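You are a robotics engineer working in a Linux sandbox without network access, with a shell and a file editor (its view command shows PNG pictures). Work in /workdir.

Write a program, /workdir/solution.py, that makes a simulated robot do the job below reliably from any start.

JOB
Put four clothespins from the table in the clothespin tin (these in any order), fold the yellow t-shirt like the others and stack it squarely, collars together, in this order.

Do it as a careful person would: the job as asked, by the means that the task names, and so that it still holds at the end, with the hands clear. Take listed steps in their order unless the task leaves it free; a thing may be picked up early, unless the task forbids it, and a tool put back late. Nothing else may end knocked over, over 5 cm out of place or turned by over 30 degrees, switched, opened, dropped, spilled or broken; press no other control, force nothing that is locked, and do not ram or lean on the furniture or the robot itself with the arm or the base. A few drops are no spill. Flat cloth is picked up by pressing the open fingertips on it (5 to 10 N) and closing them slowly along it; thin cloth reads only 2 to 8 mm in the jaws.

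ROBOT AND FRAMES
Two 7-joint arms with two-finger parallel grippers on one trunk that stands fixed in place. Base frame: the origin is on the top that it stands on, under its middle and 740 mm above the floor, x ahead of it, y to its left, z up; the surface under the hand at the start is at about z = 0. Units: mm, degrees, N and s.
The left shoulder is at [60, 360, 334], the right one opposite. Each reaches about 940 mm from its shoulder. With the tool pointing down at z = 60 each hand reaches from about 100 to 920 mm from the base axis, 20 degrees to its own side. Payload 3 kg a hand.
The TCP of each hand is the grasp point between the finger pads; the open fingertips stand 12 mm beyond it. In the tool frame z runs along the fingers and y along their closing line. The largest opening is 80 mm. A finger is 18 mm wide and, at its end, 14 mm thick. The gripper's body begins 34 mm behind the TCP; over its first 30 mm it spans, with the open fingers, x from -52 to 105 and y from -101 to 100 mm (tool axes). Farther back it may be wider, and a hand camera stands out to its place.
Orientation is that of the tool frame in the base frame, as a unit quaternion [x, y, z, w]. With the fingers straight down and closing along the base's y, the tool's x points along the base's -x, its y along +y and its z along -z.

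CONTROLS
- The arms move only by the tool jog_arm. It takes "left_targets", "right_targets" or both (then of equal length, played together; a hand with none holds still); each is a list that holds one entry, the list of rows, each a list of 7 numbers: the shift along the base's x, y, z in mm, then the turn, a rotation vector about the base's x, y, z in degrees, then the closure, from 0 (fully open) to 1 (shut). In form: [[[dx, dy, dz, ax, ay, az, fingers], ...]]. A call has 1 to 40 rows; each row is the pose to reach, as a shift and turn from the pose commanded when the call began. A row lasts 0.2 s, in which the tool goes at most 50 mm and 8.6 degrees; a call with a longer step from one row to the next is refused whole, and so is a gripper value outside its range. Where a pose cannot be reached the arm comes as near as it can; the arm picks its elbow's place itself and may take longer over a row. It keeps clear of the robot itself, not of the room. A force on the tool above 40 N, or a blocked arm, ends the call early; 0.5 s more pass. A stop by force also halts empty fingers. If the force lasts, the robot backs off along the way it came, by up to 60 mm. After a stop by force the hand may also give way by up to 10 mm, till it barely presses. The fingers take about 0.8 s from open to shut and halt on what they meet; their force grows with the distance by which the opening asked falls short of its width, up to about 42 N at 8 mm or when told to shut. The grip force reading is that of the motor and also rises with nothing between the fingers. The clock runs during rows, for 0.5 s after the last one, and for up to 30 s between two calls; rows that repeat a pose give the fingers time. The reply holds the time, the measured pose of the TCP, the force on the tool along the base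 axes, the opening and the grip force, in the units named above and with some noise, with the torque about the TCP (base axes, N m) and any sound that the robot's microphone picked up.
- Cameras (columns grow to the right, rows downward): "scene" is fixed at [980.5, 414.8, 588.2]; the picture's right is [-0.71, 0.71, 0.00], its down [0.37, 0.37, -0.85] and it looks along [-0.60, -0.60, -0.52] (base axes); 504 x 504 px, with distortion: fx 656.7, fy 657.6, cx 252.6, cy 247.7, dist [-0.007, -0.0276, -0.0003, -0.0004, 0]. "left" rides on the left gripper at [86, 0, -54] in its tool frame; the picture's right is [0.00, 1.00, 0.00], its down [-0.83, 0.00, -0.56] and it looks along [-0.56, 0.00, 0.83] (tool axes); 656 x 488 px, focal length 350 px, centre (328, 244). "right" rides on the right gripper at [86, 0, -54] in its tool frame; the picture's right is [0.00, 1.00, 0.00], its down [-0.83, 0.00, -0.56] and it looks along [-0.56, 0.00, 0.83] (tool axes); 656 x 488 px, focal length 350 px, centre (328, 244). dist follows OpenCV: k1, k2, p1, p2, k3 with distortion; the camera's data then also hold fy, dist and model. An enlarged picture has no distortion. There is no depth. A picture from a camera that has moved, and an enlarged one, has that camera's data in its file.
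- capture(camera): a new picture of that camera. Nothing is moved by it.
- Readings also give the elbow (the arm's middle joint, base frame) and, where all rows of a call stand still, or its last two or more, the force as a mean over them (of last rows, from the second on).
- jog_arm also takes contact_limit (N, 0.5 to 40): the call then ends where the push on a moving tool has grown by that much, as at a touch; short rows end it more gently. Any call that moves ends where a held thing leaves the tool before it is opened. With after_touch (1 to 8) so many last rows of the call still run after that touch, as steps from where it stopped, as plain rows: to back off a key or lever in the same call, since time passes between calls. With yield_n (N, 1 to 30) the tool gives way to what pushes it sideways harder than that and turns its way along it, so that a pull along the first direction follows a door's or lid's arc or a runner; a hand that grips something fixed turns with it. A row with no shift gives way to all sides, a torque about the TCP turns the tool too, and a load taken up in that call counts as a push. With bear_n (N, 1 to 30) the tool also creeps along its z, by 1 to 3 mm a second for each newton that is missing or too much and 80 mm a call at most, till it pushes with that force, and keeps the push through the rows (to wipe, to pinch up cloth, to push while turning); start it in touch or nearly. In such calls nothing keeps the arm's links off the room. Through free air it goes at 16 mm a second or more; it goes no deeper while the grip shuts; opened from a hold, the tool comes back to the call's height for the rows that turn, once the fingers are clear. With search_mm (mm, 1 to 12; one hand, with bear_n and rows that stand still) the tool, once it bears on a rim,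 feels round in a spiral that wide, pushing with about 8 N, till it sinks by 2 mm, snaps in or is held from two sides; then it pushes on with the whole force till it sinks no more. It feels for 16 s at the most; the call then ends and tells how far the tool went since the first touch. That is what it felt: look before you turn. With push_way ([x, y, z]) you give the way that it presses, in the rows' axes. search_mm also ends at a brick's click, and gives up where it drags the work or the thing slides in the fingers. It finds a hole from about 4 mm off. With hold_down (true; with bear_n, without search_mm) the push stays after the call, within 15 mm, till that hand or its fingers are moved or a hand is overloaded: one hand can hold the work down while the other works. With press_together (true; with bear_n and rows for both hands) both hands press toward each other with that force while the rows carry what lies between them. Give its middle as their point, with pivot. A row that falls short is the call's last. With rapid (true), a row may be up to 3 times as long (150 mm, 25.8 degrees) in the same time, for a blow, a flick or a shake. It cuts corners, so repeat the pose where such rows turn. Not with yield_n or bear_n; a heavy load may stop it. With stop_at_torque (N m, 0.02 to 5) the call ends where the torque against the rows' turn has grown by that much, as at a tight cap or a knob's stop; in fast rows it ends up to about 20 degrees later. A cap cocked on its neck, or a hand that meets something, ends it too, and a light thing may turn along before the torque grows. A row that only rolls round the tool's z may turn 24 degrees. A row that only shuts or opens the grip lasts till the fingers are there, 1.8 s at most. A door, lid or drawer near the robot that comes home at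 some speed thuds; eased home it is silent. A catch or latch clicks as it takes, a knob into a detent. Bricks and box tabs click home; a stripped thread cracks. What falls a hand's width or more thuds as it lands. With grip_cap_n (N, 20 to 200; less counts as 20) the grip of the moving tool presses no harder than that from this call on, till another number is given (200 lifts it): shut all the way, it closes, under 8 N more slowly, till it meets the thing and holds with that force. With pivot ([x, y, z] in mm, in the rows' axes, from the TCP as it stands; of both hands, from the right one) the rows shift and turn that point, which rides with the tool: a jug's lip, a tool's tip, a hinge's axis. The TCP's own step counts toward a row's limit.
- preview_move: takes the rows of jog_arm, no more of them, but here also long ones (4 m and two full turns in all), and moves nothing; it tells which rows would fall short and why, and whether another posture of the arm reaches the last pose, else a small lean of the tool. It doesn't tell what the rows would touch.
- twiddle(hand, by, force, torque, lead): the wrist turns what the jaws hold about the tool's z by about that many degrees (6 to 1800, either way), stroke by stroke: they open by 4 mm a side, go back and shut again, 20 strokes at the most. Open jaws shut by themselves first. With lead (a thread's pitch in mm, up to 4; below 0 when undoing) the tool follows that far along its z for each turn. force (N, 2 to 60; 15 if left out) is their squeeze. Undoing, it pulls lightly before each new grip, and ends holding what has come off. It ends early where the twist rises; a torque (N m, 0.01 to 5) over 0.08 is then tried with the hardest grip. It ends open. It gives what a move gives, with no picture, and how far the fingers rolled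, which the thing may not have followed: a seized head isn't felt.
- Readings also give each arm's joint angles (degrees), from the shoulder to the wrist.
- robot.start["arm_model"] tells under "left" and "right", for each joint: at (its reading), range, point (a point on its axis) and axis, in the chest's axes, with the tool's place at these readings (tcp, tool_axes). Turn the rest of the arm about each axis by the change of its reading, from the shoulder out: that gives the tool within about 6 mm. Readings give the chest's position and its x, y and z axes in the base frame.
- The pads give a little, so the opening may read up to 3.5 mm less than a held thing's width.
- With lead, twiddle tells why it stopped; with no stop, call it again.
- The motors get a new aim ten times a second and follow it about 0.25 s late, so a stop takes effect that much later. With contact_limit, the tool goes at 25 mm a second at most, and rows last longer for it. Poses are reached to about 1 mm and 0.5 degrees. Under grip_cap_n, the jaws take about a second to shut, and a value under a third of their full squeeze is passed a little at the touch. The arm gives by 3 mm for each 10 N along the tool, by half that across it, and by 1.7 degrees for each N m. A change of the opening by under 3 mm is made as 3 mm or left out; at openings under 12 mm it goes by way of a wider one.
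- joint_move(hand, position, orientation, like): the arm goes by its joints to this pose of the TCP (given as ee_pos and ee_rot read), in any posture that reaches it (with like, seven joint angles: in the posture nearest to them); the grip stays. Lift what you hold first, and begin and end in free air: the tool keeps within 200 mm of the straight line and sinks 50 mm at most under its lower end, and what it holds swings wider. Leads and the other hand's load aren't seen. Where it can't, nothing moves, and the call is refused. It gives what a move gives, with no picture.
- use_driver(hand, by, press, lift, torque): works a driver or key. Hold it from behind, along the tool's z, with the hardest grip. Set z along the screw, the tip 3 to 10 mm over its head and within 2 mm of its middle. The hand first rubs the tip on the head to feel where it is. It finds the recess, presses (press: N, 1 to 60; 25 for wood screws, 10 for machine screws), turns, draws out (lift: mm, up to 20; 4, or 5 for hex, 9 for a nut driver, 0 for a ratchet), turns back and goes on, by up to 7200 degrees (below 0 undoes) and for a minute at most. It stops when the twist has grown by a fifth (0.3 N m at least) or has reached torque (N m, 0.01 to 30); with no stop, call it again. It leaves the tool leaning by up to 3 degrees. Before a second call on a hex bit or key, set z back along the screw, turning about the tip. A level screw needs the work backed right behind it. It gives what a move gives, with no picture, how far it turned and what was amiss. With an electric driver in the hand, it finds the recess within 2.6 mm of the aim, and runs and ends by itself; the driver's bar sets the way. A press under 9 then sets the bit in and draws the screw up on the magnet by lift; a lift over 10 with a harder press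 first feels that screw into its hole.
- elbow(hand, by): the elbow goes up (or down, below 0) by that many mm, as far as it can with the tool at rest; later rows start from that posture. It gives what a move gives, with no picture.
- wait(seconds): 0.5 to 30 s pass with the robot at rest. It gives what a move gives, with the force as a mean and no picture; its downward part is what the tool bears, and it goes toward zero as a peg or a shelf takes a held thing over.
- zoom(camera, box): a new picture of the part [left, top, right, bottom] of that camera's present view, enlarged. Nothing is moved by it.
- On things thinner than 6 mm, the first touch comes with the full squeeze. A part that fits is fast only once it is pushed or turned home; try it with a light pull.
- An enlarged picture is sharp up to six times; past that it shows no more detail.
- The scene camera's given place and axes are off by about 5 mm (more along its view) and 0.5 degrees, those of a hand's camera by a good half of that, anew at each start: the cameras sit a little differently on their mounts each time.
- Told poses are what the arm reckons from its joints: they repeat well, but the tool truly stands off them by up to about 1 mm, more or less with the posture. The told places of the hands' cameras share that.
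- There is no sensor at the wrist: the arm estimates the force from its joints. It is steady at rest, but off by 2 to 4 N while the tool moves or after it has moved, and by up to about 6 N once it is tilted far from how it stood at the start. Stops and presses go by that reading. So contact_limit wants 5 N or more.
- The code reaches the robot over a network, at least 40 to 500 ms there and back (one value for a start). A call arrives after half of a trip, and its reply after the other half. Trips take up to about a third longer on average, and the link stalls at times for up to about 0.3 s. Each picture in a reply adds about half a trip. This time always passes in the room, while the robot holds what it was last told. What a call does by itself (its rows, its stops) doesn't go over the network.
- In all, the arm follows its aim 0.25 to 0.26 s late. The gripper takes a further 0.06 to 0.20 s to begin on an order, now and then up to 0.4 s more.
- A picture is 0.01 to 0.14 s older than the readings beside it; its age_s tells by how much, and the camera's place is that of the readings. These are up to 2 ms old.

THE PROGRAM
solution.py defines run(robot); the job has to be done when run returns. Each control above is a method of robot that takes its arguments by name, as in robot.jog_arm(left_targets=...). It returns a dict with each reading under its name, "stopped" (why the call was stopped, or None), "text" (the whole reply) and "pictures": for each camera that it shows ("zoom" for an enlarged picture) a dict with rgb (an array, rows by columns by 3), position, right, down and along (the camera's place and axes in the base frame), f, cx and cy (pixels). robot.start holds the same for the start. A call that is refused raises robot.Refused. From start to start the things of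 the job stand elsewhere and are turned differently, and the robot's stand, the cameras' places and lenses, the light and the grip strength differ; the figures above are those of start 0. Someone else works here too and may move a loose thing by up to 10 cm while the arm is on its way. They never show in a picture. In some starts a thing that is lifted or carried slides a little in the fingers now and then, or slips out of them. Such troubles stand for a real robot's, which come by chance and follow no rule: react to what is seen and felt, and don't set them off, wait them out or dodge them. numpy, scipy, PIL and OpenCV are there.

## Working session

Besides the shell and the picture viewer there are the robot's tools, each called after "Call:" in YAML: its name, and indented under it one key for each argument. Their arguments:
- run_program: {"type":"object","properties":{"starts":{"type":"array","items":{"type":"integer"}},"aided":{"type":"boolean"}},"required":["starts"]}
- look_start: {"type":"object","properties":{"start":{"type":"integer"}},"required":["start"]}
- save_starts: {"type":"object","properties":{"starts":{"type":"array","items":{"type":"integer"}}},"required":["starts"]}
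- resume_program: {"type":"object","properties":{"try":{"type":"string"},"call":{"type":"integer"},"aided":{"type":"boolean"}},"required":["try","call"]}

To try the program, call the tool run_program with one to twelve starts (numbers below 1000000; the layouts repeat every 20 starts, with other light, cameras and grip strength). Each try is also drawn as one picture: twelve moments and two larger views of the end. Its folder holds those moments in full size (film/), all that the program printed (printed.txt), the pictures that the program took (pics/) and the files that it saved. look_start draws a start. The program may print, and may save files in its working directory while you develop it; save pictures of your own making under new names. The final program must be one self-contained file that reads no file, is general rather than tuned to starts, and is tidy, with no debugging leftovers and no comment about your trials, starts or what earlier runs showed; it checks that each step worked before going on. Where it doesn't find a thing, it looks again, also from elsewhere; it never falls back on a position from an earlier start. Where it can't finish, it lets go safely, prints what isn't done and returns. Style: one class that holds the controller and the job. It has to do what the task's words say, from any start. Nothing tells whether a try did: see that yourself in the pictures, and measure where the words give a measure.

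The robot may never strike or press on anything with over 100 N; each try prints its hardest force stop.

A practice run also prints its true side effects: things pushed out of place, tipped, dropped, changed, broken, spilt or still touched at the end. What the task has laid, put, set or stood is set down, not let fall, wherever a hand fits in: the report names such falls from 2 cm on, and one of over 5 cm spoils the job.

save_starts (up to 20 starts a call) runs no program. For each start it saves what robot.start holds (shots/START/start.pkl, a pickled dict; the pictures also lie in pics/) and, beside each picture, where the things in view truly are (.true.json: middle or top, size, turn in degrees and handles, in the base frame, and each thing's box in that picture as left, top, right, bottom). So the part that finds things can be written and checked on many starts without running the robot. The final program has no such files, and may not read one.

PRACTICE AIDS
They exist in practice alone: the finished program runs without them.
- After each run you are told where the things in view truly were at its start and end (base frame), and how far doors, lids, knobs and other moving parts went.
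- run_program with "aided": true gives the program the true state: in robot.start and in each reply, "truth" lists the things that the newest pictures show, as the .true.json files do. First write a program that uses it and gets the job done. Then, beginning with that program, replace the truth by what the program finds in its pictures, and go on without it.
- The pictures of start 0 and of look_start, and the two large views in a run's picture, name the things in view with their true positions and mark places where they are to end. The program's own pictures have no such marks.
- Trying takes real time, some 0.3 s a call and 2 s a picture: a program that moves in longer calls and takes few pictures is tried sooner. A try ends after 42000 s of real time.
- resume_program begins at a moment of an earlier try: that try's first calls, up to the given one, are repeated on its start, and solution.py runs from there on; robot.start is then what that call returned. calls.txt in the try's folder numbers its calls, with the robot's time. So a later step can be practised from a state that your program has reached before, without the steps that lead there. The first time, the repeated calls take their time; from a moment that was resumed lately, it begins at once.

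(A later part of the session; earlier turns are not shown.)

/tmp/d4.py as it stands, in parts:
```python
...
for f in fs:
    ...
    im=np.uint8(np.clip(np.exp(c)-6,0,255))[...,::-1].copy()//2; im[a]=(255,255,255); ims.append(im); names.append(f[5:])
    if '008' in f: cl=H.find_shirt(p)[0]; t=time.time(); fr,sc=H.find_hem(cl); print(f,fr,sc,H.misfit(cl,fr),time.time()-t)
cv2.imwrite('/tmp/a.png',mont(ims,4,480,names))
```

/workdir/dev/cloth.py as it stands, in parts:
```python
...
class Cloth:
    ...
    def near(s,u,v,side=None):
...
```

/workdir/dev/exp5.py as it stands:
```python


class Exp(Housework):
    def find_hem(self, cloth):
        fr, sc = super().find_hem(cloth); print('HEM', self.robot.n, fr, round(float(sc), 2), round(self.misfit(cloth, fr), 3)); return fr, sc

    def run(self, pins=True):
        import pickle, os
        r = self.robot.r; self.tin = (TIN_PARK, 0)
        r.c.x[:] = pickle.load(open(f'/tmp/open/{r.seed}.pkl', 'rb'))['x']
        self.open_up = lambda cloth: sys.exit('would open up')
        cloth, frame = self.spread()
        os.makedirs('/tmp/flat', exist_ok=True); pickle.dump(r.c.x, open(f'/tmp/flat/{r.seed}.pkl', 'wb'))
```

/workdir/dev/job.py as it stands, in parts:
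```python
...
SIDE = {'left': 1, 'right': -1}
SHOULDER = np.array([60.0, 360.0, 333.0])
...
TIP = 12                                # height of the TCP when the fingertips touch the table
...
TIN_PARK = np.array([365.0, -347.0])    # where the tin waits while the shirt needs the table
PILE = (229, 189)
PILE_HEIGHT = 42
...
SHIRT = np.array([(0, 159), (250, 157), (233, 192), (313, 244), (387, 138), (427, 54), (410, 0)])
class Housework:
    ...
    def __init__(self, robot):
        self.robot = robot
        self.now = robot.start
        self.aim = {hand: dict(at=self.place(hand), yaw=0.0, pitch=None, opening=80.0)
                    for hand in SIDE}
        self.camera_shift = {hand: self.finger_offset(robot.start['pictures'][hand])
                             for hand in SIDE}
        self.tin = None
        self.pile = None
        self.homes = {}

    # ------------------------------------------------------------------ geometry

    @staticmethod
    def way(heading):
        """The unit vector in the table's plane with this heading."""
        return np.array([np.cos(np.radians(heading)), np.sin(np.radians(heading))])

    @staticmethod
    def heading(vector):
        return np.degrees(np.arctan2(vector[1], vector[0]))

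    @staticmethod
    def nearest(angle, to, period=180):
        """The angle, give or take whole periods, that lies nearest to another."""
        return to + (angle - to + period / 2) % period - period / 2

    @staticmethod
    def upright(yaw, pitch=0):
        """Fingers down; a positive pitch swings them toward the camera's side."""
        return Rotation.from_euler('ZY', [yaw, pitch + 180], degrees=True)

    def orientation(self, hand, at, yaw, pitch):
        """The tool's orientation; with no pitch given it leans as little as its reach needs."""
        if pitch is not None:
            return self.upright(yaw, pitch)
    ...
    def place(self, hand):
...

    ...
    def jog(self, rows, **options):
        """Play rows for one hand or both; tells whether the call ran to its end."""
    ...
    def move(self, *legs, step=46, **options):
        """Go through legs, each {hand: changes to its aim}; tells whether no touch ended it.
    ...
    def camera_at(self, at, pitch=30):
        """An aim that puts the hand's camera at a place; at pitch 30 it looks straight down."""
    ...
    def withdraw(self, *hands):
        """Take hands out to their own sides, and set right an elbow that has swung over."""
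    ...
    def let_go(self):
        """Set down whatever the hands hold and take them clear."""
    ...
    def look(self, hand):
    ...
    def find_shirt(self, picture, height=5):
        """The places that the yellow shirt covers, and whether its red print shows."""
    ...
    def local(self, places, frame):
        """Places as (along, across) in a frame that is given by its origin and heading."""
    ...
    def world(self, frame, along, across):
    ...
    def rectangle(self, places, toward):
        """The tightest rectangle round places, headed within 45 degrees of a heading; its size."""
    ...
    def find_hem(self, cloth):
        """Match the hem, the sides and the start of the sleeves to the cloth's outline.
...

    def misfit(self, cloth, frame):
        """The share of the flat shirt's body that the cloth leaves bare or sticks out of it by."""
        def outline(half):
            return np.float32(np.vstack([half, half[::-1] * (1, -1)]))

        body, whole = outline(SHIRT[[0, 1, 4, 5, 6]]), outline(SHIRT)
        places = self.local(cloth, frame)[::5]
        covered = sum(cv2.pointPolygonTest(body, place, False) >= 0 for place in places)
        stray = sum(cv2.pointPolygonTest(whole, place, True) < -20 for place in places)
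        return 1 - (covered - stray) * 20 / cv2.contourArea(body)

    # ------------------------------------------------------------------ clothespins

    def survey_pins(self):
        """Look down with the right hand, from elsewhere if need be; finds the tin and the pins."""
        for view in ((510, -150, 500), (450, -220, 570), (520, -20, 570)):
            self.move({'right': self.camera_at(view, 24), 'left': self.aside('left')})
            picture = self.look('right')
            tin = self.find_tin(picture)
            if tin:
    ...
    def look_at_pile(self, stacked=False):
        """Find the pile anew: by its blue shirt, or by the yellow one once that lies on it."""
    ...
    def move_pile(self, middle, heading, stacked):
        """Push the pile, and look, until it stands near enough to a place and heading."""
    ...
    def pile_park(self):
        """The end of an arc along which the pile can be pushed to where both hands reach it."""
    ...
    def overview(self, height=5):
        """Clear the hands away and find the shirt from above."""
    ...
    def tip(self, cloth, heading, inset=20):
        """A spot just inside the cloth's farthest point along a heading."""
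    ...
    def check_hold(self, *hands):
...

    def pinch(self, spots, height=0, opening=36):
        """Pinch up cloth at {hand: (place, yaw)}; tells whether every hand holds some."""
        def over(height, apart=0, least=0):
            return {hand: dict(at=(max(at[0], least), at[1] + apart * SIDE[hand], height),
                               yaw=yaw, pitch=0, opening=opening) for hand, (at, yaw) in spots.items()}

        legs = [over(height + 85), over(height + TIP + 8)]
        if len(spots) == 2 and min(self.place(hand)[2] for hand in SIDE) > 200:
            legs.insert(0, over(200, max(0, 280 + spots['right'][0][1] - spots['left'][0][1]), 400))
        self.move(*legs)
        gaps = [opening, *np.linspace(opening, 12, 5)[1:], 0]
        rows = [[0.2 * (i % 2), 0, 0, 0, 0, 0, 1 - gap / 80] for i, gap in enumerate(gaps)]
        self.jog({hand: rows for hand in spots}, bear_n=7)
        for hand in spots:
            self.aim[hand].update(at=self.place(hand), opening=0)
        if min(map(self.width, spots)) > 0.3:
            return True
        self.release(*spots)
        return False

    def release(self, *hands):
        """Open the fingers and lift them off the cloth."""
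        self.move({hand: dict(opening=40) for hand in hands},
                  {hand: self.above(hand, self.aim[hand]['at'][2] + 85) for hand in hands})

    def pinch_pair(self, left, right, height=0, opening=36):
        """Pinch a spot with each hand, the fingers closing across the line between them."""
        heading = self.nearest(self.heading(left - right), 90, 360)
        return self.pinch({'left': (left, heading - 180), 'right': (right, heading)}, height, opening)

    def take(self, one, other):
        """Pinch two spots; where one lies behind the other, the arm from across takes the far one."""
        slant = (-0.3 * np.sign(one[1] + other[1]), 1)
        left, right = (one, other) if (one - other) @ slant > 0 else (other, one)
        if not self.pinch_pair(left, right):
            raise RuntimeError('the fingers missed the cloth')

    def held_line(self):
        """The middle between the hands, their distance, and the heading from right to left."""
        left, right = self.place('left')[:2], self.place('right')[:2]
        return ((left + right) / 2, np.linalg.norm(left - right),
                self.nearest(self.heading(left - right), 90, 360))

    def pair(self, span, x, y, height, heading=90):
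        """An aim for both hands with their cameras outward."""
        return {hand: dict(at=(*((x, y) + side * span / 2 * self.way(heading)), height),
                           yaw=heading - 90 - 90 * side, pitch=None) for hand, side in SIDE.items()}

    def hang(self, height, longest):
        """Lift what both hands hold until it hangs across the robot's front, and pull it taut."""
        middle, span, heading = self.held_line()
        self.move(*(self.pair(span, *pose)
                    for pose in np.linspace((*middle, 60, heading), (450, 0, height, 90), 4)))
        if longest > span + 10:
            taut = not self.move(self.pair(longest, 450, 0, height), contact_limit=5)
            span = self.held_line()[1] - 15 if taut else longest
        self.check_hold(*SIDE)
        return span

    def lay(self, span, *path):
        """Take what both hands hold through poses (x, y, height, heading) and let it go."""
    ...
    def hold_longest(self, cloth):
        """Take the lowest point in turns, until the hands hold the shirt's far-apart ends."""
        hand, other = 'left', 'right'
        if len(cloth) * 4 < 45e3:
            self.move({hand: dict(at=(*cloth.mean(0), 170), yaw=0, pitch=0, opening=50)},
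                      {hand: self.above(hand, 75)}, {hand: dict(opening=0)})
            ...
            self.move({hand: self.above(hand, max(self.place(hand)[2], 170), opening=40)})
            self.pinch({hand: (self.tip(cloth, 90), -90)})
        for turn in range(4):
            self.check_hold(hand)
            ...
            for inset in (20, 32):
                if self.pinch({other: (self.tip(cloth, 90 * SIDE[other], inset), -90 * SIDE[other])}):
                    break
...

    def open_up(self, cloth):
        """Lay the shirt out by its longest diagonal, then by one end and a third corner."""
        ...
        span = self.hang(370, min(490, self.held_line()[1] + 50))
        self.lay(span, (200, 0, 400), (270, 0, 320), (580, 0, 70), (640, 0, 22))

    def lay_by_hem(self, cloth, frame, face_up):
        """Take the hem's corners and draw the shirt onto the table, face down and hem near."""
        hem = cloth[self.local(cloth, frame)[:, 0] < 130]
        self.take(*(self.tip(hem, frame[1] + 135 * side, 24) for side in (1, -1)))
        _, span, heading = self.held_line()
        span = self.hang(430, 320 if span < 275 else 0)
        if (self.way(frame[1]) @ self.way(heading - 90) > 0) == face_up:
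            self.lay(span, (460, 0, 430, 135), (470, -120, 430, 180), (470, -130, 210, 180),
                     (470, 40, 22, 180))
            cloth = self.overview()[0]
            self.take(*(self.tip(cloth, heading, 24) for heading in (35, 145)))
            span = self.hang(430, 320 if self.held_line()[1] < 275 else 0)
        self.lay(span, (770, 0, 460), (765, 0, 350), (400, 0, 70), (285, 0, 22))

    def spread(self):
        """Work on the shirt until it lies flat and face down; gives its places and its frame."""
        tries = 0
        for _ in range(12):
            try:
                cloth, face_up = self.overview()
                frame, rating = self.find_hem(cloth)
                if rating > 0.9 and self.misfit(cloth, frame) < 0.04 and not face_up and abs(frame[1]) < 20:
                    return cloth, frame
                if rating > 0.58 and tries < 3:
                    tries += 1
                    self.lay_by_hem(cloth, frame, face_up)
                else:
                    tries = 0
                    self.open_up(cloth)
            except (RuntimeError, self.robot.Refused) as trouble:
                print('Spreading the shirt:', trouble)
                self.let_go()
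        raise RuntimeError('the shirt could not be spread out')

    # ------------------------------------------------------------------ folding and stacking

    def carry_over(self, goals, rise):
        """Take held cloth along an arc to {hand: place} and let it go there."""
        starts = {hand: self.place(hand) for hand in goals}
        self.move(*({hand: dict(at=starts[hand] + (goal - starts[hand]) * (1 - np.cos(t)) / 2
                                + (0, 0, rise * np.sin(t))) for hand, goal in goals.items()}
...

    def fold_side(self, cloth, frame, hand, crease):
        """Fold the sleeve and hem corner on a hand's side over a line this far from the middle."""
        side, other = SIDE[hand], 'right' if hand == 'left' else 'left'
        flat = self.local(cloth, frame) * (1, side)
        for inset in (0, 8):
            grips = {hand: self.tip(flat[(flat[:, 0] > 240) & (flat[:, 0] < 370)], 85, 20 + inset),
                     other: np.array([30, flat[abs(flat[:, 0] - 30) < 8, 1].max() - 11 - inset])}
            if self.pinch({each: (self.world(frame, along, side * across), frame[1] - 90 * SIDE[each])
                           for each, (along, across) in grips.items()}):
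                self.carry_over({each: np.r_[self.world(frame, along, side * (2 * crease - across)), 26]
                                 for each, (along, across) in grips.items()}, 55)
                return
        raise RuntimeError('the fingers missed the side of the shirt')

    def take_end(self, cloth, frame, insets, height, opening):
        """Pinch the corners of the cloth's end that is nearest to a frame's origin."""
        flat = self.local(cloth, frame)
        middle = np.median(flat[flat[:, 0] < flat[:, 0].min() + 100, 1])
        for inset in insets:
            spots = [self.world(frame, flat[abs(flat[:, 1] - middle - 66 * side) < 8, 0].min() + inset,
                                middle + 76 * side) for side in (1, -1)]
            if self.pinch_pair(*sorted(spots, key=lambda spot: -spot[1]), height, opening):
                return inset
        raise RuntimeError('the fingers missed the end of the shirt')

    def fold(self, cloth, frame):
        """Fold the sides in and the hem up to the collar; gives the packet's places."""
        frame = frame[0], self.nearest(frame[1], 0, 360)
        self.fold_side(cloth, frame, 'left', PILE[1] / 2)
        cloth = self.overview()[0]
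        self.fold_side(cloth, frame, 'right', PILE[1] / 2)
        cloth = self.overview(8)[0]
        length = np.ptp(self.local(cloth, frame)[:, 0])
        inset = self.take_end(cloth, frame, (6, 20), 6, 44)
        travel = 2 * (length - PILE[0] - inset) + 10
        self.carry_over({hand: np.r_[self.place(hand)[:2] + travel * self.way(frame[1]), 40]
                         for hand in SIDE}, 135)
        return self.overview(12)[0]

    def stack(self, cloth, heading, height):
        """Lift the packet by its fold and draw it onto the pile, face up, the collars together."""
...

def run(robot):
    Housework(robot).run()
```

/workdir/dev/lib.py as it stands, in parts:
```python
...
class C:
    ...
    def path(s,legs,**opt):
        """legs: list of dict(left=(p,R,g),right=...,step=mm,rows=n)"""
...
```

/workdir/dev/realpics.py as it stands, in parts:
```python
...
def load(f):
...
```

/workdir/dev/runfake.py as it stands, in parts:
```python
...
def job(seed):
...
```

```bash
cd /workdir; python3 - <<'EOF'
s=open('dev/job.py').read()
def sub(a,b,new):
    global s
    i=s.index(a); j=s.index(b,i); s=s[:i]+new+s[j:]
sub("    def misfit(self","    # ------------------------------------------------------------------ clothespins",'''    @staticmethod
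    def edge(flat, at):
        """How far places reach in their first coordinate, near a value of their second."""
        return flat[abs(flat[:, 1] - at) < 6, 0].max(initial=-999)

    def flaws(self, cloth, frame):
        """By how much the spread shirt's length, sides and shoulders miss the flat outline."""
        flat = self.local(cloth, frame)
        top = [self.edge(flat, across) - np.interp(abs(across), *SHIRT[:2:-1].T[::-1])
               for across in range(-120, 121, 10)]
        sides = [self.edge(flat[:, ::-1] * (side, 1), along) - SHIRT[1, 1]
                 for along in range(30, 171, 20) for side in (1, -1)]
        return -np.median(top), np.abs(sides).max(), np.abs(top - np.median(top)).max()

''')
sub("    def pinch(self","    def release(self",'''    def pinch(self, spots, height=0, opening=36):
        """Pinch up cloth at {hand: (place, yaw, pitch)}; tells whether every hand holds some."""
        def over(height, apart=0, least=0):
            return {hand: dict(at=(max(at[0], least), at[1] + apart * SIDE[hand], height), yaw=yaw,
                               pitch=pitch, opening=opening) for hand, (at, yaw, pitch) in spots.items()}

        legs = [over(height + 85), over(height + TIP + 8)]
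        if len(spots) == 2 and min(self.place(hand)[2] for hand in SIDE) > 200:
            legs.insert(0, over(200, max(0, 280 + spots['right'][0][1] - spots['left'][0][1]), 400))
        self.move(*legs)
        gaps = [opening, *np.linspace(opening, 12, 5)[1:], 0]
        rows = [[0.2 * (i % 2), 0, 0, 0, 0, 0, 1 - gap / 80] for i, gap in enumerate(gaps)]
        self.jog({hand: rows for hand in spots}, bear_n=7)
        for hand in spots:
            self.aim[hand].update(at=self.place(hand), opening=0)
        if min(map(self.width, spots)) > 0.3:
            return True
        self.release(*spots)
        return False

''')
sub("    def pinch_pair(self","    def held_line(self",'''    def pinch_pair(self, left, right, height=0, opening=36):
        """Pinch a spot with each hand, the fingers closing across the line between them.

        A hand leans to make room for the other arm over it, or to reach far.
        """
        heading = self.nearest(self.heading(left - right), 90, 360)
        spots = {}
        for hand, at, other in (('left', left, right), ('right', right, left)):
            reach = np.linalg.norm(at - SHOULDER[:2] * (1, SIDE[hand]))
            pitch = -12 if other[0] - at[0] > 150 else np.clip((reach - 765) / 3, 0, 12)
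            spots[hand] = at, heading - 90 - 90 * SIDE[hand], pitch
        return self.pinch(spots, height, opening)

    def take(self, one, other, slant=None):
        """Pinch two spots, the left hand the one that lies farther along a slant.

        With no slant given, where one spot lies behind the other the arm from across takes it.
        """
        slant = slant or (-0.3 * np.sign(one[1] + other[1]), 1)
        left, right = (one, other) if (one - other) @ slant > 0 else (other, one)
        if not self.pinch_pair(left, right):
            raise RuntimeError('the fingers missed the cloth')

''')
s=s.replace("self.pinch({hand: (self.tip(cloth, 90), -90)})","self.pinch({hand: (self.tip(cloth, 90), -90, 0)})")
s=s.replace("""                if self.pinch({other: (self.tip(cloth, 90 * SIDE[other], inset), -90 * SIDE[other])}):""","""                outward = 90 * SIDE[other]
                if self.pinch({other: (self.tip(cloth, outward, inset), -outward, 0)}):""")
s=s.replace("(200, 0, 400), (270, 0, 320), (580, 0, 70), (640, 0, 22))","(200, 0, 400), (260, 0, 320), (560, 0, 70), (620, 0, 22))")
sub("    def lay_by_hem(self","    # ------------------------------------------------------------------ folding and stacking",'''    def lay_by_hem(self, cloth, frame, face_up):
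        """Take the hem's corners and draw the shirt onto the table, face down and hem near.

        Where that would leave it face up, it is set down sideways and the hands change corners.
        """
        hem = cloth[self.local(cloth, frame)[:, 0] < 130]
        self.take(*(self.tip(hem, frame[1] + 135 * side, 22) for side in (1, -1)))
        _, span, heading = self.held_line()
        span = self.hang(430, 330 if span < 275 else 0)
        if (self.way(frame[1]) @ self.way(heading - 90) > 0) == face_up:
            self.lay(span, (470, -20, 430, 135), (480, -110, 380, 170), (480, -120, 200, 170),
                     (480, 50, 22, 170))
            cloth = self.overview()[0]
            self.take(*(self.tip(cloth, heading, 22) for heading in (25, 135)), slant=(1, 0))
            span = self.hang(430, 330 if self.held_line()[1] < 275 else 0)
        self.lay(span, (770, 0, 460), (765, 0, 350), (400, 0, 70), (285, 0, 22))

    def lay_by_shoulders(self, frame, short):
        """Take the shoulders and lay the shirt down again, so that its hem can fall open."""
        self.take(*(self.world(frame, SHIRT[4, 0] - short - 16, 128 * side) for side in (1, -1)))
        span = self.hang(400, 0)
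        self.lay(span, (215, 0, 400), (275, 0, 320), (590, 0, 70), (650, 0, 22))

    def spread(self):
        """Work on the shirt until it lies flat and face down; gives its places and its frame."""
        tries = 0
        for _ in range(12):
            try:
                cloth, face_up = self.overview()
                frame, rating = self.find_hem(cloth)
                short, sides, top = self.flaws(cloth, frame)
                squared = rating > 0.85 and not face_up and abs(frame[1]) < 20 and top < 14
                if squared and short < 22 + 8 * tries and sides < 14 + 3 * tries:
                    return cloth, frame
                tries = tries + 1 if rating > 0.58 and tries < 4 else 0
                if not tries:
                    self.open_up(cloth)
                elif squared:
                    self.lay_by_shoulders(frame, short)
                else:
                    self.lay_by_hem(cloth, frame, face_up)
            except (RuntimeError, self.robot.Refused) as trouble:
                print('Spreading the shirt:', trouble)
                self.let_go()
        raise RuntimeError('the shirt could not be spread out')

''')
s=s.replace("""frame[1] - 90 * SIDE[each])
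                           for each""","""frame[1] - 90 * SIDE[each], 0)
                           for each""")
open('dev/job.py','w').write(s)
e=open('dev/exp5.py').read()
e=e.replace("round(self.misfit(cloth, fr), 3)","np.round(self.flaws(cloth, fr))")
open('dev/exp5.py','w').write(e)
EOF
sed -i 's/H.misfit(cl,fr)/H.flaws(cl,fr)/' /tmp/d4.py; python3 /tmp/d4.py
python3 - <<'EOF'
s=open('/workdir/dev/fake.py').read()
old="if len(i): s.held[h]=('cloth',i,L[i]); c.w[i]=0; s.w[h]=2.5; return"
print(old in s)
EOF
export OMP_NUM_THREADS=1; rm -f /tmp/a.png; time python3 dev/runfake.py exp5 "[0,1,2,4,5,8,10,13,27,31]" 2>&1 | grep -v "^  "
```

```text
runs/008_start3/pics/114_left.png (array([385.74625271,   7.86794602]), np.float64(-6.0)) 1.0910364 (np.float64(83.58285298749166), np.float64(3.8591731689077733), np.float64(25.210582679423453)) 1.013524055480957
runs/008_start3/pics/124_left.png (array([234.86950001,  22.39500863]), np.float64(1.0)) 1.0439322 (np.float64(-5.160649688564149), np.float64(11.842853767348771), np.float64(8.440982842360938)) 0.9706101417541504
runs/008_start3/pics/135_left.png (array([320.34605496,  18.89727475]), np.float64(1.0)) 1.065429 (np.float64(2.825726800007203), np.float64(6.973258172621058), np.float64(12.39255099329472)) 0.9072563648223877
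runs/008_start3/pics/145_left.png (array([312.64363   ,  25.86669824]), np.float64(-2.0)) 0.5802084 (np.float64(-3.3955693056909695), np.float64(67.8958641286758), np.float64(1402.7289026390242)) 0.9421522617340088
runs/008_start0/pics/103_left.png (array([ 568.58012177, -188.65505629]), np.float64(84.0)) 0.7189759 (np.float64(0.45833615558512975), np.float64(35.68056784105188), np.float64(133.0377919904177)) 0.9835975170135498
True
--- 0 t=56 cost 11min
HEM 3 (array([337.,  -0.]), np.float64(0.0)) 1.1 [115.   3.  21.]
HEM 21 (array([245.,  -2.]), np.float64(2.0)) 1.0 [13.  7.  9.]

7 gap 24 [344. -86. 380.] [ 616. -134.  380.]
15 gap 8 [606.  38.  60.] [351.  64.  60.]
--- 1 t=102 cost 21min
HEM 3 (array([333.,   7.]), np.float64(0.0)) 1.09 [105.   8.  27.]
HEM 22 (array([254.,   1.]), np.float64(0.0)) 1.02 [44. 12. 12.]
HEM 30 (array([282.,   4.]), np.float64(2.0)) 1.07 [16. 10. 19.]
HEM 39 (array([264.,  -5.]), np.float64(0.0)) 1.06 [ 8. 10.  8.]

8 gap 13 [352. -87. 380.] [ 608. -133.  380.]
16 gap 22 [632.  44.  60.] [359.  60.  60.]
--- 2 t=50 cost 10min
HEM 3 (array([534., 199.]), np.float64(-104.0)) 1.12 [65.  4. 30.]
HEM 11 (array([248.,   4.]), np.float64(0.0)) 0.93 [ 9. 17.  6.]
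HEM 19 (array([293., -15.]), np.float64(6.0)) 0.88 [19. 12. 12.]

4 slack left -2 [399. 355. 162.] {'j6': 14, 'j7': -21, 'd': 213}
--- 4 t=49 cost 10min
HEM 3 (array([347.,   9.]), np.float64(-1.0)) 1.1 [123.  19.  22.]
HEM 11 (array([265.,  -1.]), np.float64(0.0)) 1.02 [ 5. 18.  4.]
HEM 19 (array([284.,   1.]), np.float64(0.0)) 1.02 [ 9. 20.  3.]

--- 5 t=102 cost 21min
HEM 3 (array([ 533., -184.]), np.float64(94.0)) 0.77 [153.  69. 122.]
HEM 12 (array([255.,  -6.]), np.float64(0.0)) 0.81 [39. 15. 32.]
HEM 21 (array([254.,   4.]), np.float64(-3.0)) 0.89 [13. 17. 14.]
HEM 30 (array([252.,   1.]), np.float64(0.0)) 0.95 [12. 18. 14.]
HEM 39 (array([258.,  -2.]), np.float64(2.0)) 0.93 [14. 16. 17.]
Traceback (most recent call last):
SystemExit: would open up

5 slack right -0 [ 399. -393.  184.] {'j6': 19, 'j7': -11, 'd': 215}
--- 8 t=103 cost 21min
HEM 3 (array([346.,  13.]), np.float64(2.0)) 0.93 [104.  33.  37.]
HEM 22 (array([250.,   2.]), np.float64(4.0)) 0.94 [33. 25.  6.]
HEM 30 (array([279.,  -2.]), np.float64(0.0)) 0.79 [ 7. 35.  6.]
HEM 39 (array([254.,   6.]), np.float64(0.0)) 0.91 [ 8. 23.  5.]

8 gap 30 [359. -56. 390.] [ 597. -128.  390.]
16 gap 19 [613.  10.  39.] [367.  54.  39.]
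--- 10 t=56 cost 12min
HEM 3 (array([537., 156.]), np.float64(-82.0)) 0.6 [ 51.  64. 260.]
HEM 12 (array([217.,  -1.]), np.float64(0.0)) 0.89 [42. 14. 16.]
HEM 21 (array([220.,  -4.]), np.float64(5.0)) 1.09 [13.  8. 12.]

4 gap 13 [423. 106.  85.] [663. 152.  85.]
5 gap 16 [423. 106.  18.] [663. 152.  22.]
6 gap 1 [423. 106.  39.] [663. 152.  41.]
13 slack right -4 [ 252. -136.   85.] {'j6': 10, 'j7': -39, 'd': 211}
--- 13 t=62 cost 12min
HEM 3 (array([ 536., -192.]), np.float64(93.0)) 1.07 [3. 8. 8.]
HEM 23 (array([264.,  -9.]), np.float64(0.0)) 1.12 [ 4.  8. 10.]

5 slack right -4 [ 399. -372.  167.] {'j6': 15, 'j7': -3, 'd': 211}
9 gap 20 [347. -87. 380.] [ 613. -133.  380.]
17 gap 10 [620.  33.  60.] [361.  56.  60.]
--- 27 t=133 cost 28min
HEM 3 (array([ 517., -184.]), np.float64(82.0)) 0.67 [ 40.  51. 238.]
HEM 23 (array([268., -13.]), np.float64(0.0)) 1.09 [25. 16. 32.]
HEM 32 (array([266.,  -4.]), np.float64(0.0)) 1.08 [25. 17. 32.]
HEM 41 (array([266.,  -6.]), np.float64(0.0)) 1.09 [33. 13. 19.]
HEM 50 (array([270.,  -1.]), np.float64(0.0)) 1.1 [30. 10. 26.]
Traceback (most recent call last):
SystemExit: would open up

5 slack right -5 [ 397. -381.  171.] {'j6': 16, 'j7': 7, 'd': 210}
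7 gap 22 [ 626. -180.   39.] [ 388. -145.   38.]
9 gap 24 [364. -58. 390.] [ 592. -126.  390.]
17 gap 28 [606.  32.  38.] [355.  56.  40.]
--- 31 t=105 cost 22min
HEM 3 (array([ 505., -176.]), np.float64(83.0)) 0.79 [21. 22. 18.]
HEM 13 (array([247.,   8.]), np.float64(-4.0)) 0.83 [20. 29. 17.]
HEM 22 (array([272.,   5.]), np.float64(0.0)) 0.85 [21. 26. 32.]
HEM 31 (array([266.,   7.]), np.float64(0.0)) 0.99 [19. 28. 29.]
HEM 40 (array([266.,   9.]), np.float64(0.0)) 0.99 [20. 28. 29.]
Traceback (most recent call last):
SystemExit: would open up

5 slack right -0 [ 398. -405.  186.] {'j6': 20, 'j7': -1, 'd': 215}
7 gap 16 [ 623. -164.   60.] [ 381. -135.   60.]
real	2m35.204s
user	4m57.195s
sys	0m0.396s
```

View /tmp/a.png

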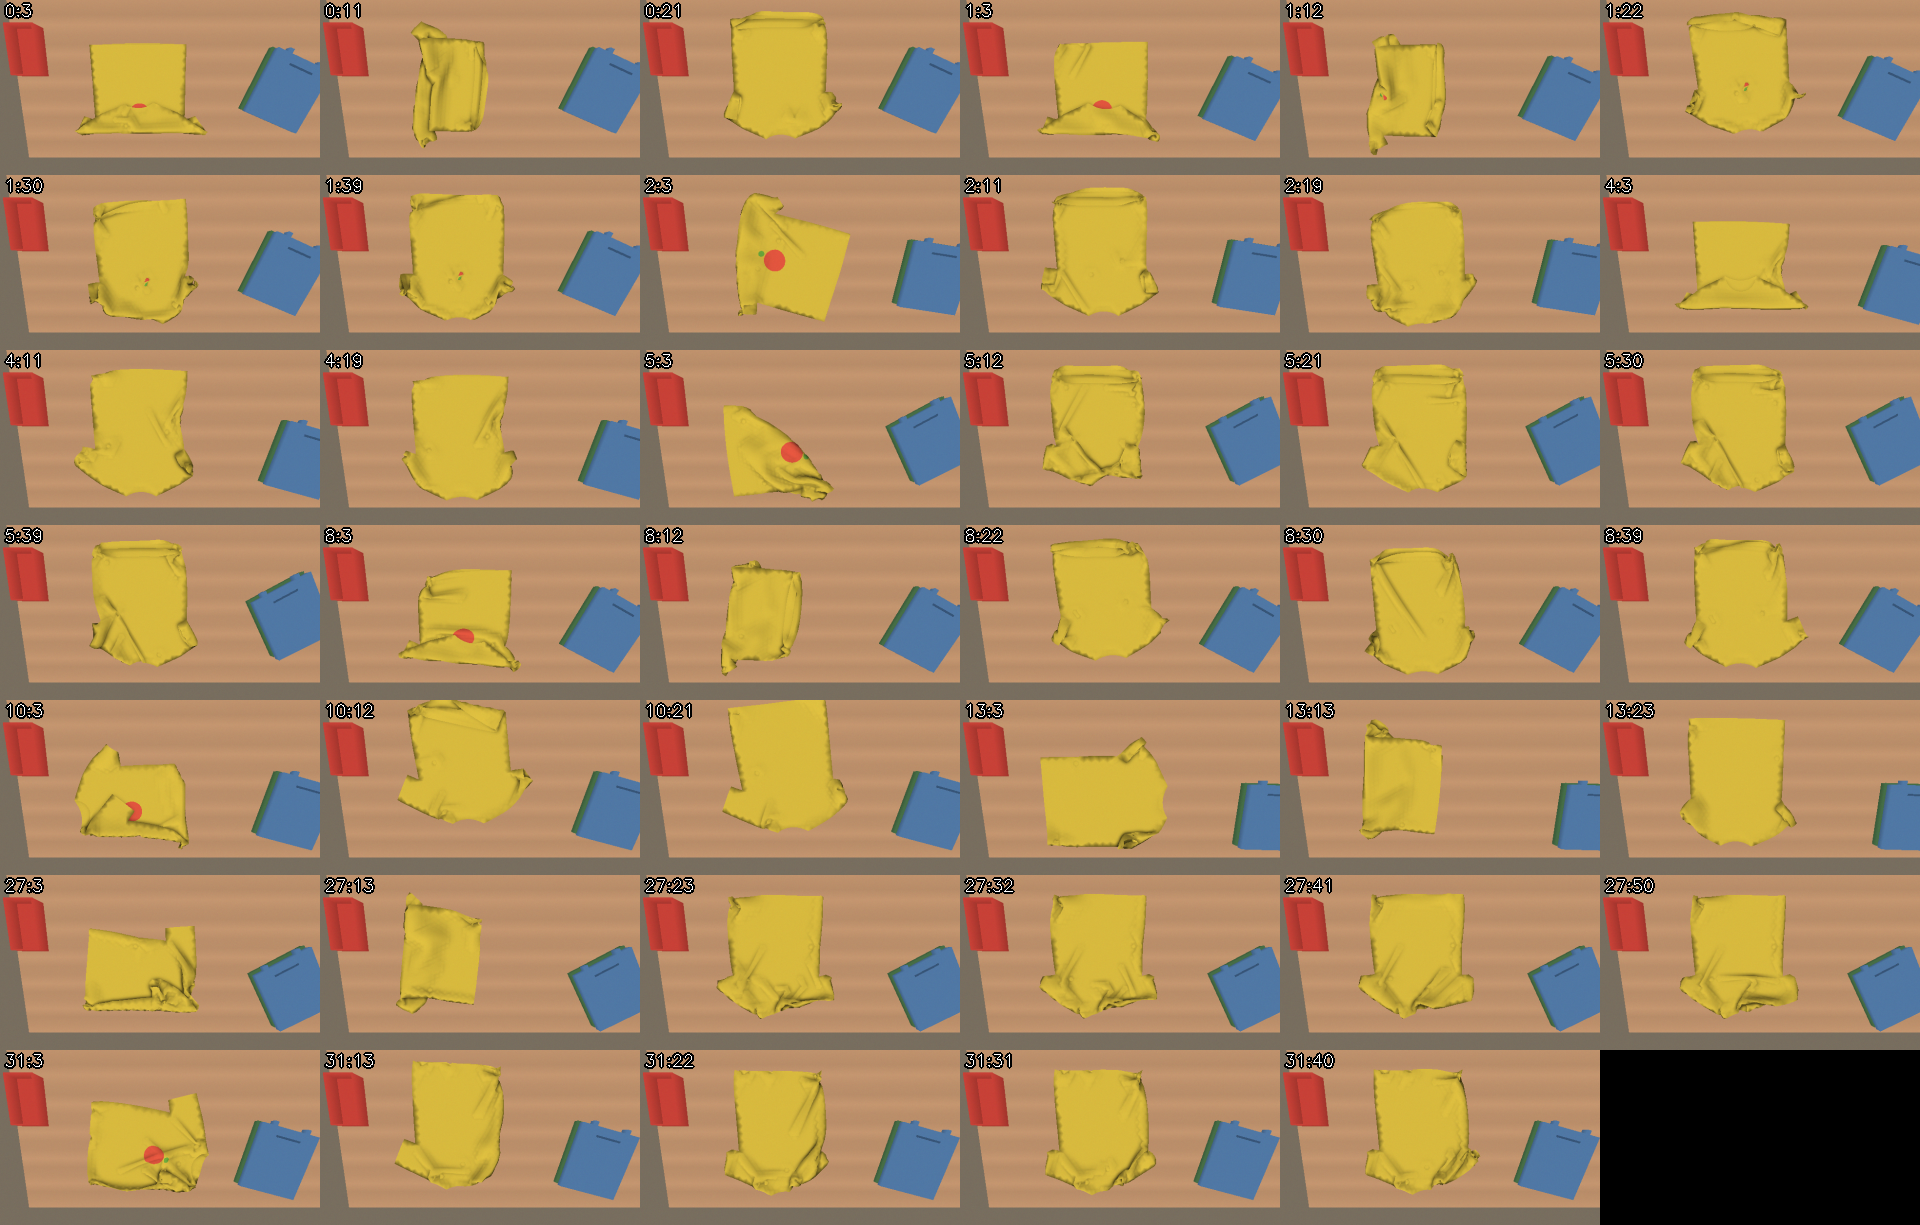

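```bash
cd /workdir; python3 - <<'EOF'
s=open('dev/job.py').read()
def sub(a,b,new):
    global s
    i=s.index(a); j=s.index(b,i); s=s[:i]+new+s[j:]
s=s.replace("spots['left'][0][1]), 400))","spots['left'][0][1]), 440))")
s=s.replace("""        self.move(*(self.pair(span, *pose)
                    for pose in np.linspace((*middle, 60, heading), (450, 0, height, 90), 4)))
""","""        poses = np.linspace((*middle, 60, heading), (450, 0, height, 90), 4)[1:]
        self.move({hand: self.above(hand, 60) for hand in SIDE},
                  *(self.pair(span, *pose) for pose in poses))
""")
s=s.replace("        self.homes = {}\n","        self.undone = []\n")
sub("    def fold_side(self","def run(robot)",'''    def fold_side(self, cloth, frame, hand, crease):
        """Fold the sleeve and hem corner on a hand's side over a line this far from the middle."""
        side, other = SIDE[hand], 'right' if hand == 'left' else 'left'
        flat = self.local(cloth, frame) * (1, side)
        for inset in (0, 8):
            grips = {hand: self.tip(flat[abs(flat[:, 0] - 310) < 60], 85, 20 + inset),
                     other: np.array([30, self.edge(flat[:, ::-1], 30) - 11 - inset])}
            if self.pinch({each: (self.world(frame, along, side * across), frame[1] - 90 * SIDE[each], 0)
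                           for each, (along, across) in grips.items()}):
                self.carry_over({each: np.r_[self.world(frame, along, side * (2 * crease - across)), 26]
                                 for each, (along, across) in grips.items()}, 55)
                return self.overview(8)[0]
        raise RuntimeError('the fingers missed the side of the shirt')

    def take_end(self, cloth, heading, insets, height, opening):
        """Pinch the corners of the end from which the cloth runs along a heading."""
        frame = np.zeros(2), heading
        flat = self.local(cloth, frame)
        middle = np.median(flat[flat[:, 0] < flat[:, 0].min() + 100, 1])
        for inset in insets:
            spots = [self.world(frame, inset - self.edge(flat * (-1, 1), middle + 66 * side),
                                middle + 76 * side) for side in (1, -1)]
            if self.pinch_pair(*sorted(spots, key=lambda spot: -spot[1]), height, opening):
                return inset
        raise RuntimeError('the fingers missed the end of the shirt')

    def fold(self, cloth, frame):
        """Fold the sides in and the hem up to the collar; gives the packet's places."""
        for hand, side in SIDE.items():
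            cloth = self.fold_side(cloth, frame, hand, PILE[1] / 2)
            if abs((self.local(cloth, frame)[:, 1] * side).max() - PILE[1] / 2) > 30:
                raise RuntimeError('a side of the shirt did not fold in')
        length = np.ptp(self.local(cloth, frame)[:, 0])
        inset = self.take_end(cloth, frame[1], (6, 20), 6, 44)
        travel = 2 * (length - PILE[0] - inset) + 10
        self.carry_over({hand: np.r_[self.place(hand)[:2] + travel * self.way(frame[1]), 40]
                         for hand in SIDE}, 135)
        return self.overview(12)[0]

    def packet(self, cloth, heading):
        """The folded shirt's middle and heading, if it is square and of the pile's size."""
        frame, size = self.rectangle(cloth, heading)
        if abs(size - PILE).max() > 25 or len(cloth) * 4 < 0.85 * size.prod():
            raise RuntimeError('the shirt is not folded to the size of the others')
        return frame

    def lay_on_pile(self, cloth, heading, height, correction):
        """Lift the packet by its fold and draw it onto the pile, face up, the collars together."""
        inset = self.take_end(cloth, heading, (8, 22), height + 16, 56)
        middle, span, facing = self.held_line()
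        poses = [(*(middle + ahead * self.way(heading)), height + above, facing)
                 for ahead, above in ((0, 70), (130, 230), (150, 300 - height))]
        poses += [(*(self.world(self.pile, inset - PILE[0] / 2 + ahead, 0) + correction),
                   PILE_HEIGHT + above, self.pile[1] - 90)
                  for ahead, above in ((265, 260), (250, 205), (150, 140), (40, 60), (0, 30))]
        self.move(*(self.pair(span, *pose) for pose in poses[:4]), step=36)
        self.check_hold(*SIDE)
        self.move(*(self.pair(span, *pose) for pose in poses[4:]), step=28)
        self.release(*SIDE)

    def stack(self, cloth, heading):
        """Lay the packet on the pile, and lay it again until it lies squarely."""
        height, correction = 0, np.zeros(2)
        for _ in range(3):
            self.lay_on_pile(cloth, heading, height, correction)
            self.withdraw(*SIDE)
            self.move({'left': self.camera_at((*np.maximum(self.pile[0], (470, 0)), 520), 24)})
            cloth = self.find_shirt(self.look('left'), PILE_HEIGHT + 12)[0]
            middle, heading = self.packet(cloth, self.pile[1])
            flat = self.local(cloth, self.pile)
            if max(abs(flat.max(0) - np.divide(PILE, 2)).max(), abs(flat.min(0) + np.divide(PILE, 2)).max()) < 18:
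                return
            height = PILE_HEIGHT
            correction += 0.7 * (self.pile[0] - middle)
        raise RuntimeError('the shirt does not lie squarely on the pile')

    def run(self):
        raise NotImplementedError


''')
open('dev/job.py','w').write(s)
open('dev/exp6.py','w').write('''

class Exp(Housework):
    def packet(self, cloth, heading):
        fr, size = self.rectangle(cloth, heading); print('PACKET', fr, size, round(len(cloth) * 4 / size.prod(), 2))
        r = self.robot.r; X = r.c.x; L = self.local(X[:, :2], (r.pile[0], r.pile[1])); print(' true', L.min(0), L.max(0), 'top', X[:, 2].max().round(), 'neck', self.local(X[r.c.near(0, 408), :2], (r.pile[0], r.pile[1])))
        return super().packet(cloth, heading)

    def run(self, pins=True):
        import pickle, os
        r = self.robot.r; self.tin = (TIN_PARK, 0)
        if os.path.exists(f'/tmp/flat/{r.seed}.pkl'): r.c.x[:] = pickle.load(open(f'/tmp/flat/{r.seed}.pkl', 'rb'))
        else:
            r.c.x[:] = Cloth0().x; x = r.c.x; x[:, 0], x[:, 1] = 262 + r.c.UV[:, 1], r.c.UV[:, 0] * FLIP
        cloth = self.overview()[0]; frame = self.find_hem(cloth)[0]
        cloth = self.fold(cloth, frame); packet = self.packet(cloth, frame[1])
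        self.withdraw(*SIDE); self.look_at_pile(); home = self.pile
        self.move_pile(*self.pile_park(), False); print('pile', home, self.pile)
        self.stack(self.overview(12)[0], packet[1])
        self.move_pile(*home, True); print('pile', self.pile)
''')
EOF
ls /tmp/flat; sed -n 201,250p dev/cloth.py
```

```text
0.pkl
1.pkl
10.pkl
13.pkl
16.pkl
2.pkl
4.pkl
8.pkl
def seg(a,b,h):
    a=np.array(a,float);b=np.array(b,float);n=max(1,round(np.linalg.norm(b-a)/h)); return [a+(b-a)*i/n for i in range(n+1)]
PAT=dict(hem=(158,0),pit=(157,252),cuff_lo=(192,233),cuff_hi=(243,313),shoulder=(138,386),hps=(54,425),back=17,front=52,apple=228)
def shirt(h=15,P=PAT):
    verts={};UV=[];T=[];panel=[]
    def vid(p,key):
        k=(round(p[0],2),round(p[1],2),key)
        if k not in verts: verts[k]=len(UV);UV.append((p[0],p[1],key))
        return verts[k]
    for key,depth in ((1,P['front']),(-1,P['back'])):
        nx,ny=P['hps']; th=np.linspace(0,np.pi/2,7 if key==1 else 5)
        neck=[np.array([nx*np.cos(t),ny-depth*np.sin(t)]) for t in th] if key==1 else [np.array([nx*(1-i/4),ny-depth*(1-(1-i/4)**2)]) for i in range(5)]
        half=[(p,0) for p in seg((0,0),P['hem'],h)[:-1]]+[(p,1) for p in seg(P['hem'],P['pit'],h)[:-1]+seg(P['pit'],P['cuff_lo'],h)]+[(p,0) for p in seg(P['cuff_lo'],P['cuff_hi'],h)[1:-1]]+[(p,1) for p in seg(P['cuff_hi'],P['shoulder'],h)[:-1]+seg(P['shoulder'],P['hps'],h)]+[(p,0) for p in neck[1:]]
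        ring=half+[(p*[-1,1],s) for p,s in half[-2:0:-1]]
        poly=np.array([p for p,s in ring],f32); pts=[p for p,s in ring]; ids=[vid(p,0 if s else key) for p,s in ring]
        for j,y in enumerate(np.arange(h*.87,460,h*.87)):
            for x in (np.arange(-20,21)+0.5*(j%2))*h:
                if cv2.pointPolygonTest(poly,(x,y),True)>0.5*h: pts.append(np.array([x,y]));ids.append(vid((x,y),key))
        pts=np.array(pts);ids=np.array(ids)
        for t in Delaunay(pts).simplices:
            a,b,c=pts[t]; ar=(b-a)[0]*(c-a)[1]-(b-a)[1]*(c-a)[0]
            if abs(ar)>8 and cv2.pointPolygonTest(poly,tuple(pts[t].mean(0)),True)>0.5:
                T.append(ids[t] if ar*key>0 else ids[t[::-1]]);panel.append(key)
    return np.array(UV),np.array(T,i32),np.array(panel)
class Cloth:
    def __init__(s,c=10.,mu=0.45,mut=0.55,drag=6.,damp=1.5,h=2.4,comp=0.15):
        s.UV,s.T,s.panel=shirt(); UV=s.UV[:,:2]; s.nv=n=len(UV); s.par=(h,mu,mut,drag,damp,comp); s.dt=0.001
        ed={}
        for t in s.T:
            for k in range(3): ed.setdefault(tuple(sorted((t[k],t[(k+1)%3]))),[]).append(t[(k+2)%3])
        keys=list(ed); np.random.RandomState(1).shuffle(keys)
        s.E=np.array(keys,i32); s.L=np.linalg.norm(UV[s.E[:,0]]-UV[s.E[:,1]],axis=1).astype(f32); BI=[];BW=[]
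        for a,b in keys:
            o=ed[(a,b)]
            if len(o)!=2 or o[0]==o[1]: continue
            e=UV[b]-UV[a]; l=np.linalg.norm(e); e/=l; q=np.zeros(4); A=0
            for k in (0,1):
                r=UV[o[k]]-UV[a]; t=r@e; hh=max(abs(r[0]*e[1]-r[1]*e[0]),4); q[2+k]=-l/hh; q[0]+=(l-t)/hh; q[1]+=t/hh; A+=l*hh/2
            al=c**3*9810*1.5/A*(q@q)/170*s.dt**2*(0.5 if s.UV[a,2]==0==s.UV[b,2] else 1)
            BI.append([a,b,*o]);BW.append(q*np.sqrt(al/(1+al)/(q@q)))
        s.BI=np.array(BI,i32);s.BW=np.array(BW,f32)
        s.x=np.zeros((n,4),f32); s.x[:,:2]=UV; s.x[:,2]=s.UV[:,2]*1.6+4
        s.xp=s.x.copy();s.v=np.zeros((n,4),f32);s.nor=s.v.copy();s.w=np.ones(n,f32);s.boxes([((0,0),0,(9000,9000),0)])
        M=40000;ne=len(s.E); s.buf=(np.zeros(32770,i32),np.zeros(ne,i32),np.zeros(ne,i32),np.zeros((ne,4),f32),np.zeros((ne,4),f32)); s.C=(np.zeros((M,4),i32),np.zeros((M,4),f32),np.zeros((M,4),f32)); s.M=M
    def boxes(s,B):
        s.gnd=np.array([r for c,a,sz,top in B for r in ([c[0],c[1],top-109,0],[np.cos(np.radians(a)),np.sin(np.radians(a)),0,0],[sz[0]/2-9,sz[1]/2-9,100,0])],f32)
    def step(s,n=10):
        normals(s.x,s.nor,s.nv,s.T,len(s.T))
        s.m=detect(s.x,s.v,s.nv,s.T,len(s.T),s.E,len(s.E),*s.buf,*s.C,s.par[0],n*s.dt,s.M)
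        solve(s.x,s.xp,s.v,s.nor,s.w,s.nv,s.E,s.L,len(s.E),s.BI,s.BW,len(s.BI),*s.C,s.m,s.gnd,len(s.gnd)//3,n,s.dt,*s.par)
```

```bash
cd /workdir; python3 - <<'EOF'
e=open('dev/exp6.py').read()
e=e.replace("r.c.x[:] = Cloth0().x; x = r.c.x; x[:, 0], x[:, 1] = 262 + r.c.UV[:, 1], r.c.UV[:, 0] * FLIP","U = r.c.UV; r.c.x[:, :2] = self.local(U[:, 1::-1], (0, r.rs.uniform(-5, 5))) + (262, 0); r.c.x[:, 2] = 4.5 - U[:, 2] * 1.6; r.awake = 0.5")
open('dev/exp6.py','w').write(e)
EOF
export OMP_NUM_THREADS=1; rm -f /tmp/a.png; time python3 dev/runfake.py exp6 "[20,21,23,26,0,13,16,10]" 2>&1 | grep -v "^  "
```

```text
--- 20 t=61 cost 10min
PACKET (array([579.,   5.]), np.float64(3.814074993133545)) [210. 216.] 0.83
 true [-391.  260.] [-148.  501.] top 53.0 neck [-359.  363.]
Traceback (most recent call last):
RuntimeError: the shirt is not folded to the size of the others

13 gap 28 [292. -74.  73.] [566. -36.  73.]
14 gap 28 [290. -44.  26.] [563.  41.  26.]
15 gap 23 [308.  -5. 125.] [556.   2. 125.]
--- 21 t=108 cost 18min
PACKET (array([589.,   4.]), np.float64(0.0)) [210. 176.] 0.93
 true [-421.  275.] [-172.  507.] top 49.0 neck [-372.  352.]
pile (array([486., 484.]), np.float64(154.90374755859375)) (array([483., 244.]), np.float64(199.98310661315918))
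PACKET (array([527., 262.]), np.float64(201.80140686035156)) [205. 252.] 0.76
 true [-156. -130.] [ 56. 128.] top 92.0 neck [33. -7.]
Traceback (most recent call last):
RuntimeError: the shirt is not folded to the size of the others

13 gap 29 [291. -70.  68.] [569. -21.  68.]
14 gap 27 [291. -48.  68.] [567.  33.  68.]
15 gap 25 [308.  -9. 125.] [559.  -5. 125.]
29 slack left -8 [439. 340.  19.] {'j6': -28, 'j7': -175, 'd': 330}
30 slack left -10 [429. 368.  19.] {'j6': -28, 'j7': -176, 'd': 325}
--- 23 t=108 cost 18min
PACKET (array([591.,  21.]), np.float64(1.5911402702331543)) [214. 199.] 0.89
 true [-96. 377.] [131. 586.] top 40.0 neck [-61. 484.]
pile (array([510., 486.]), np.float64(191.72511196136475)) (array([512., 241.]), np.float64(170.78897094726562))
PACKET (array([566., 226.]), np.float64(167.00537872314453)) [195. 250.] 0.8
 true [-159. -127.] [ 47. 140.] top 81.0 neck [ 26. -16.]
Traceback (most recent call last):
RuntimeError: the shirt is not folded to the size of the others

13 gap 30 [295. -94.  74.] [571. -75.  76.]
14 gap 25 [292. -48.  26.] [562.  48.  26.]
15 gap 16 [309.  -9. 125.] [555.   9. 125.]
--- 26 t=108 cost 18min
PACKET (array([592.,  10.]), np.float64(1.5074357986450195)) [213. 193.] 0.89
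 true [-316.  400.] [-75. 630.] top 47.0 neck [-271.  489.]
pile (array([557., 564.]), np.float64(162.89727020263672)) (array([504., 240.]), np.float64(177.7688217163086))
PACKET (array([559., 240.]), np.float64(180.92404526472092)) [192. 244.] 0.8
 true [-160. -138.] [ 43. 128.] top 80.0 neck [25. -2.]
Traceback (most recent call last):
RuntimeError: the shirt is not folded to the size of the others

7 gap 29 [568. -22. 111.] [287.  43. 111.]
14 gap 29 [290. -46.  68.] [569.  33.  68.]
15 gap 27 [308.  -7. 125.] [561.  -4. 125.]
--- 0 t=59 cost 10min
PACKET (array([546.,  -1.]), np.float64(0.0)) [220. 230.] 0.84
 true [-368.  282.] [-110.  530.] top 55.0 neck [-335.  377.]
Traceback (most recent call last):
RuntimeError: the shirt is not folded to the size of the others

7 gap 29 [545.  17. 111.] [274.  51. 111.]
--- 13 t=107 cost 18min
PACKET (array([586., -27.]), np.float64(-3.11083984375)) [212. 211.] 0.89
 true [-134.  498.] [ 74. 708.] top 48.0 neck [-123.  592.]
pile (array([573., 577.]), np.float64(178.09085083007812)) (array([533., 241.]), np.float64(169.3803482055664))
PACKET (array([562., 239.]), np.float64(165.7932357788086)) [226. 249.] 0.8
 true [-146. -142.] [ 88. 129.] top 88.0 neck [ 71. -22.]
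Traceback (most recent call last):
RuntimeError: the shirt is not folded to the size of the others

13 gap 29 [294. -86.  74.] [566. -72.  74.]
14 gap 27 [294. -59.  68.] [566. -20.  68.]
--- 16 t=107 cost 18min
PACKET (array([590.,  -4.]), np.float64(-1.5074310302734375)) [212. 187.] 0.92
 true [-348.  354.] [-110.  562.] top 45.0 neck [-315.  440.]
pile (array([489., 503.]), np.float64(164.98163604736328)) (array([493., 242.]), np.float64(194.98163223266602))
PACKET (array([544., 242.]), np.float64(192.69958400726318)) [205. 231.] 0.84
 true [-161. -105.] [ 52. 140.] top 90.0 neck [37. 14.]
Traceback (most recent call last):
RuntimeError: the shirt is not folded to the size of the others

11 gap 26 [ 299. -141.   85.] [ 551. -187.   85.]
13 gap 27 [ 300. -128.   55.] [ 551. -160.   58.]
14 gap 15 [299. -52.  26.] [551.  -6.  26.]
15 gap 17 [316. -12. 125.] [545. -40. 125.]
--- 10 t=60 cost 10min
PACKET (array([529.,  24.]), np.float64(0.0)) [210. 236.] 0.81
 true [-232.  346.] [ 17. 594.] top 51.0 neck [-186.  451.]
Traceback (most recent call last):
RuntimeError: the shirt is not folded to the size of the others

15 gap 30 [273. -13. 124.] [528.   1. 124.]
real	1m32.443s
user	2m51.441s
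sys	0m0.394s
```

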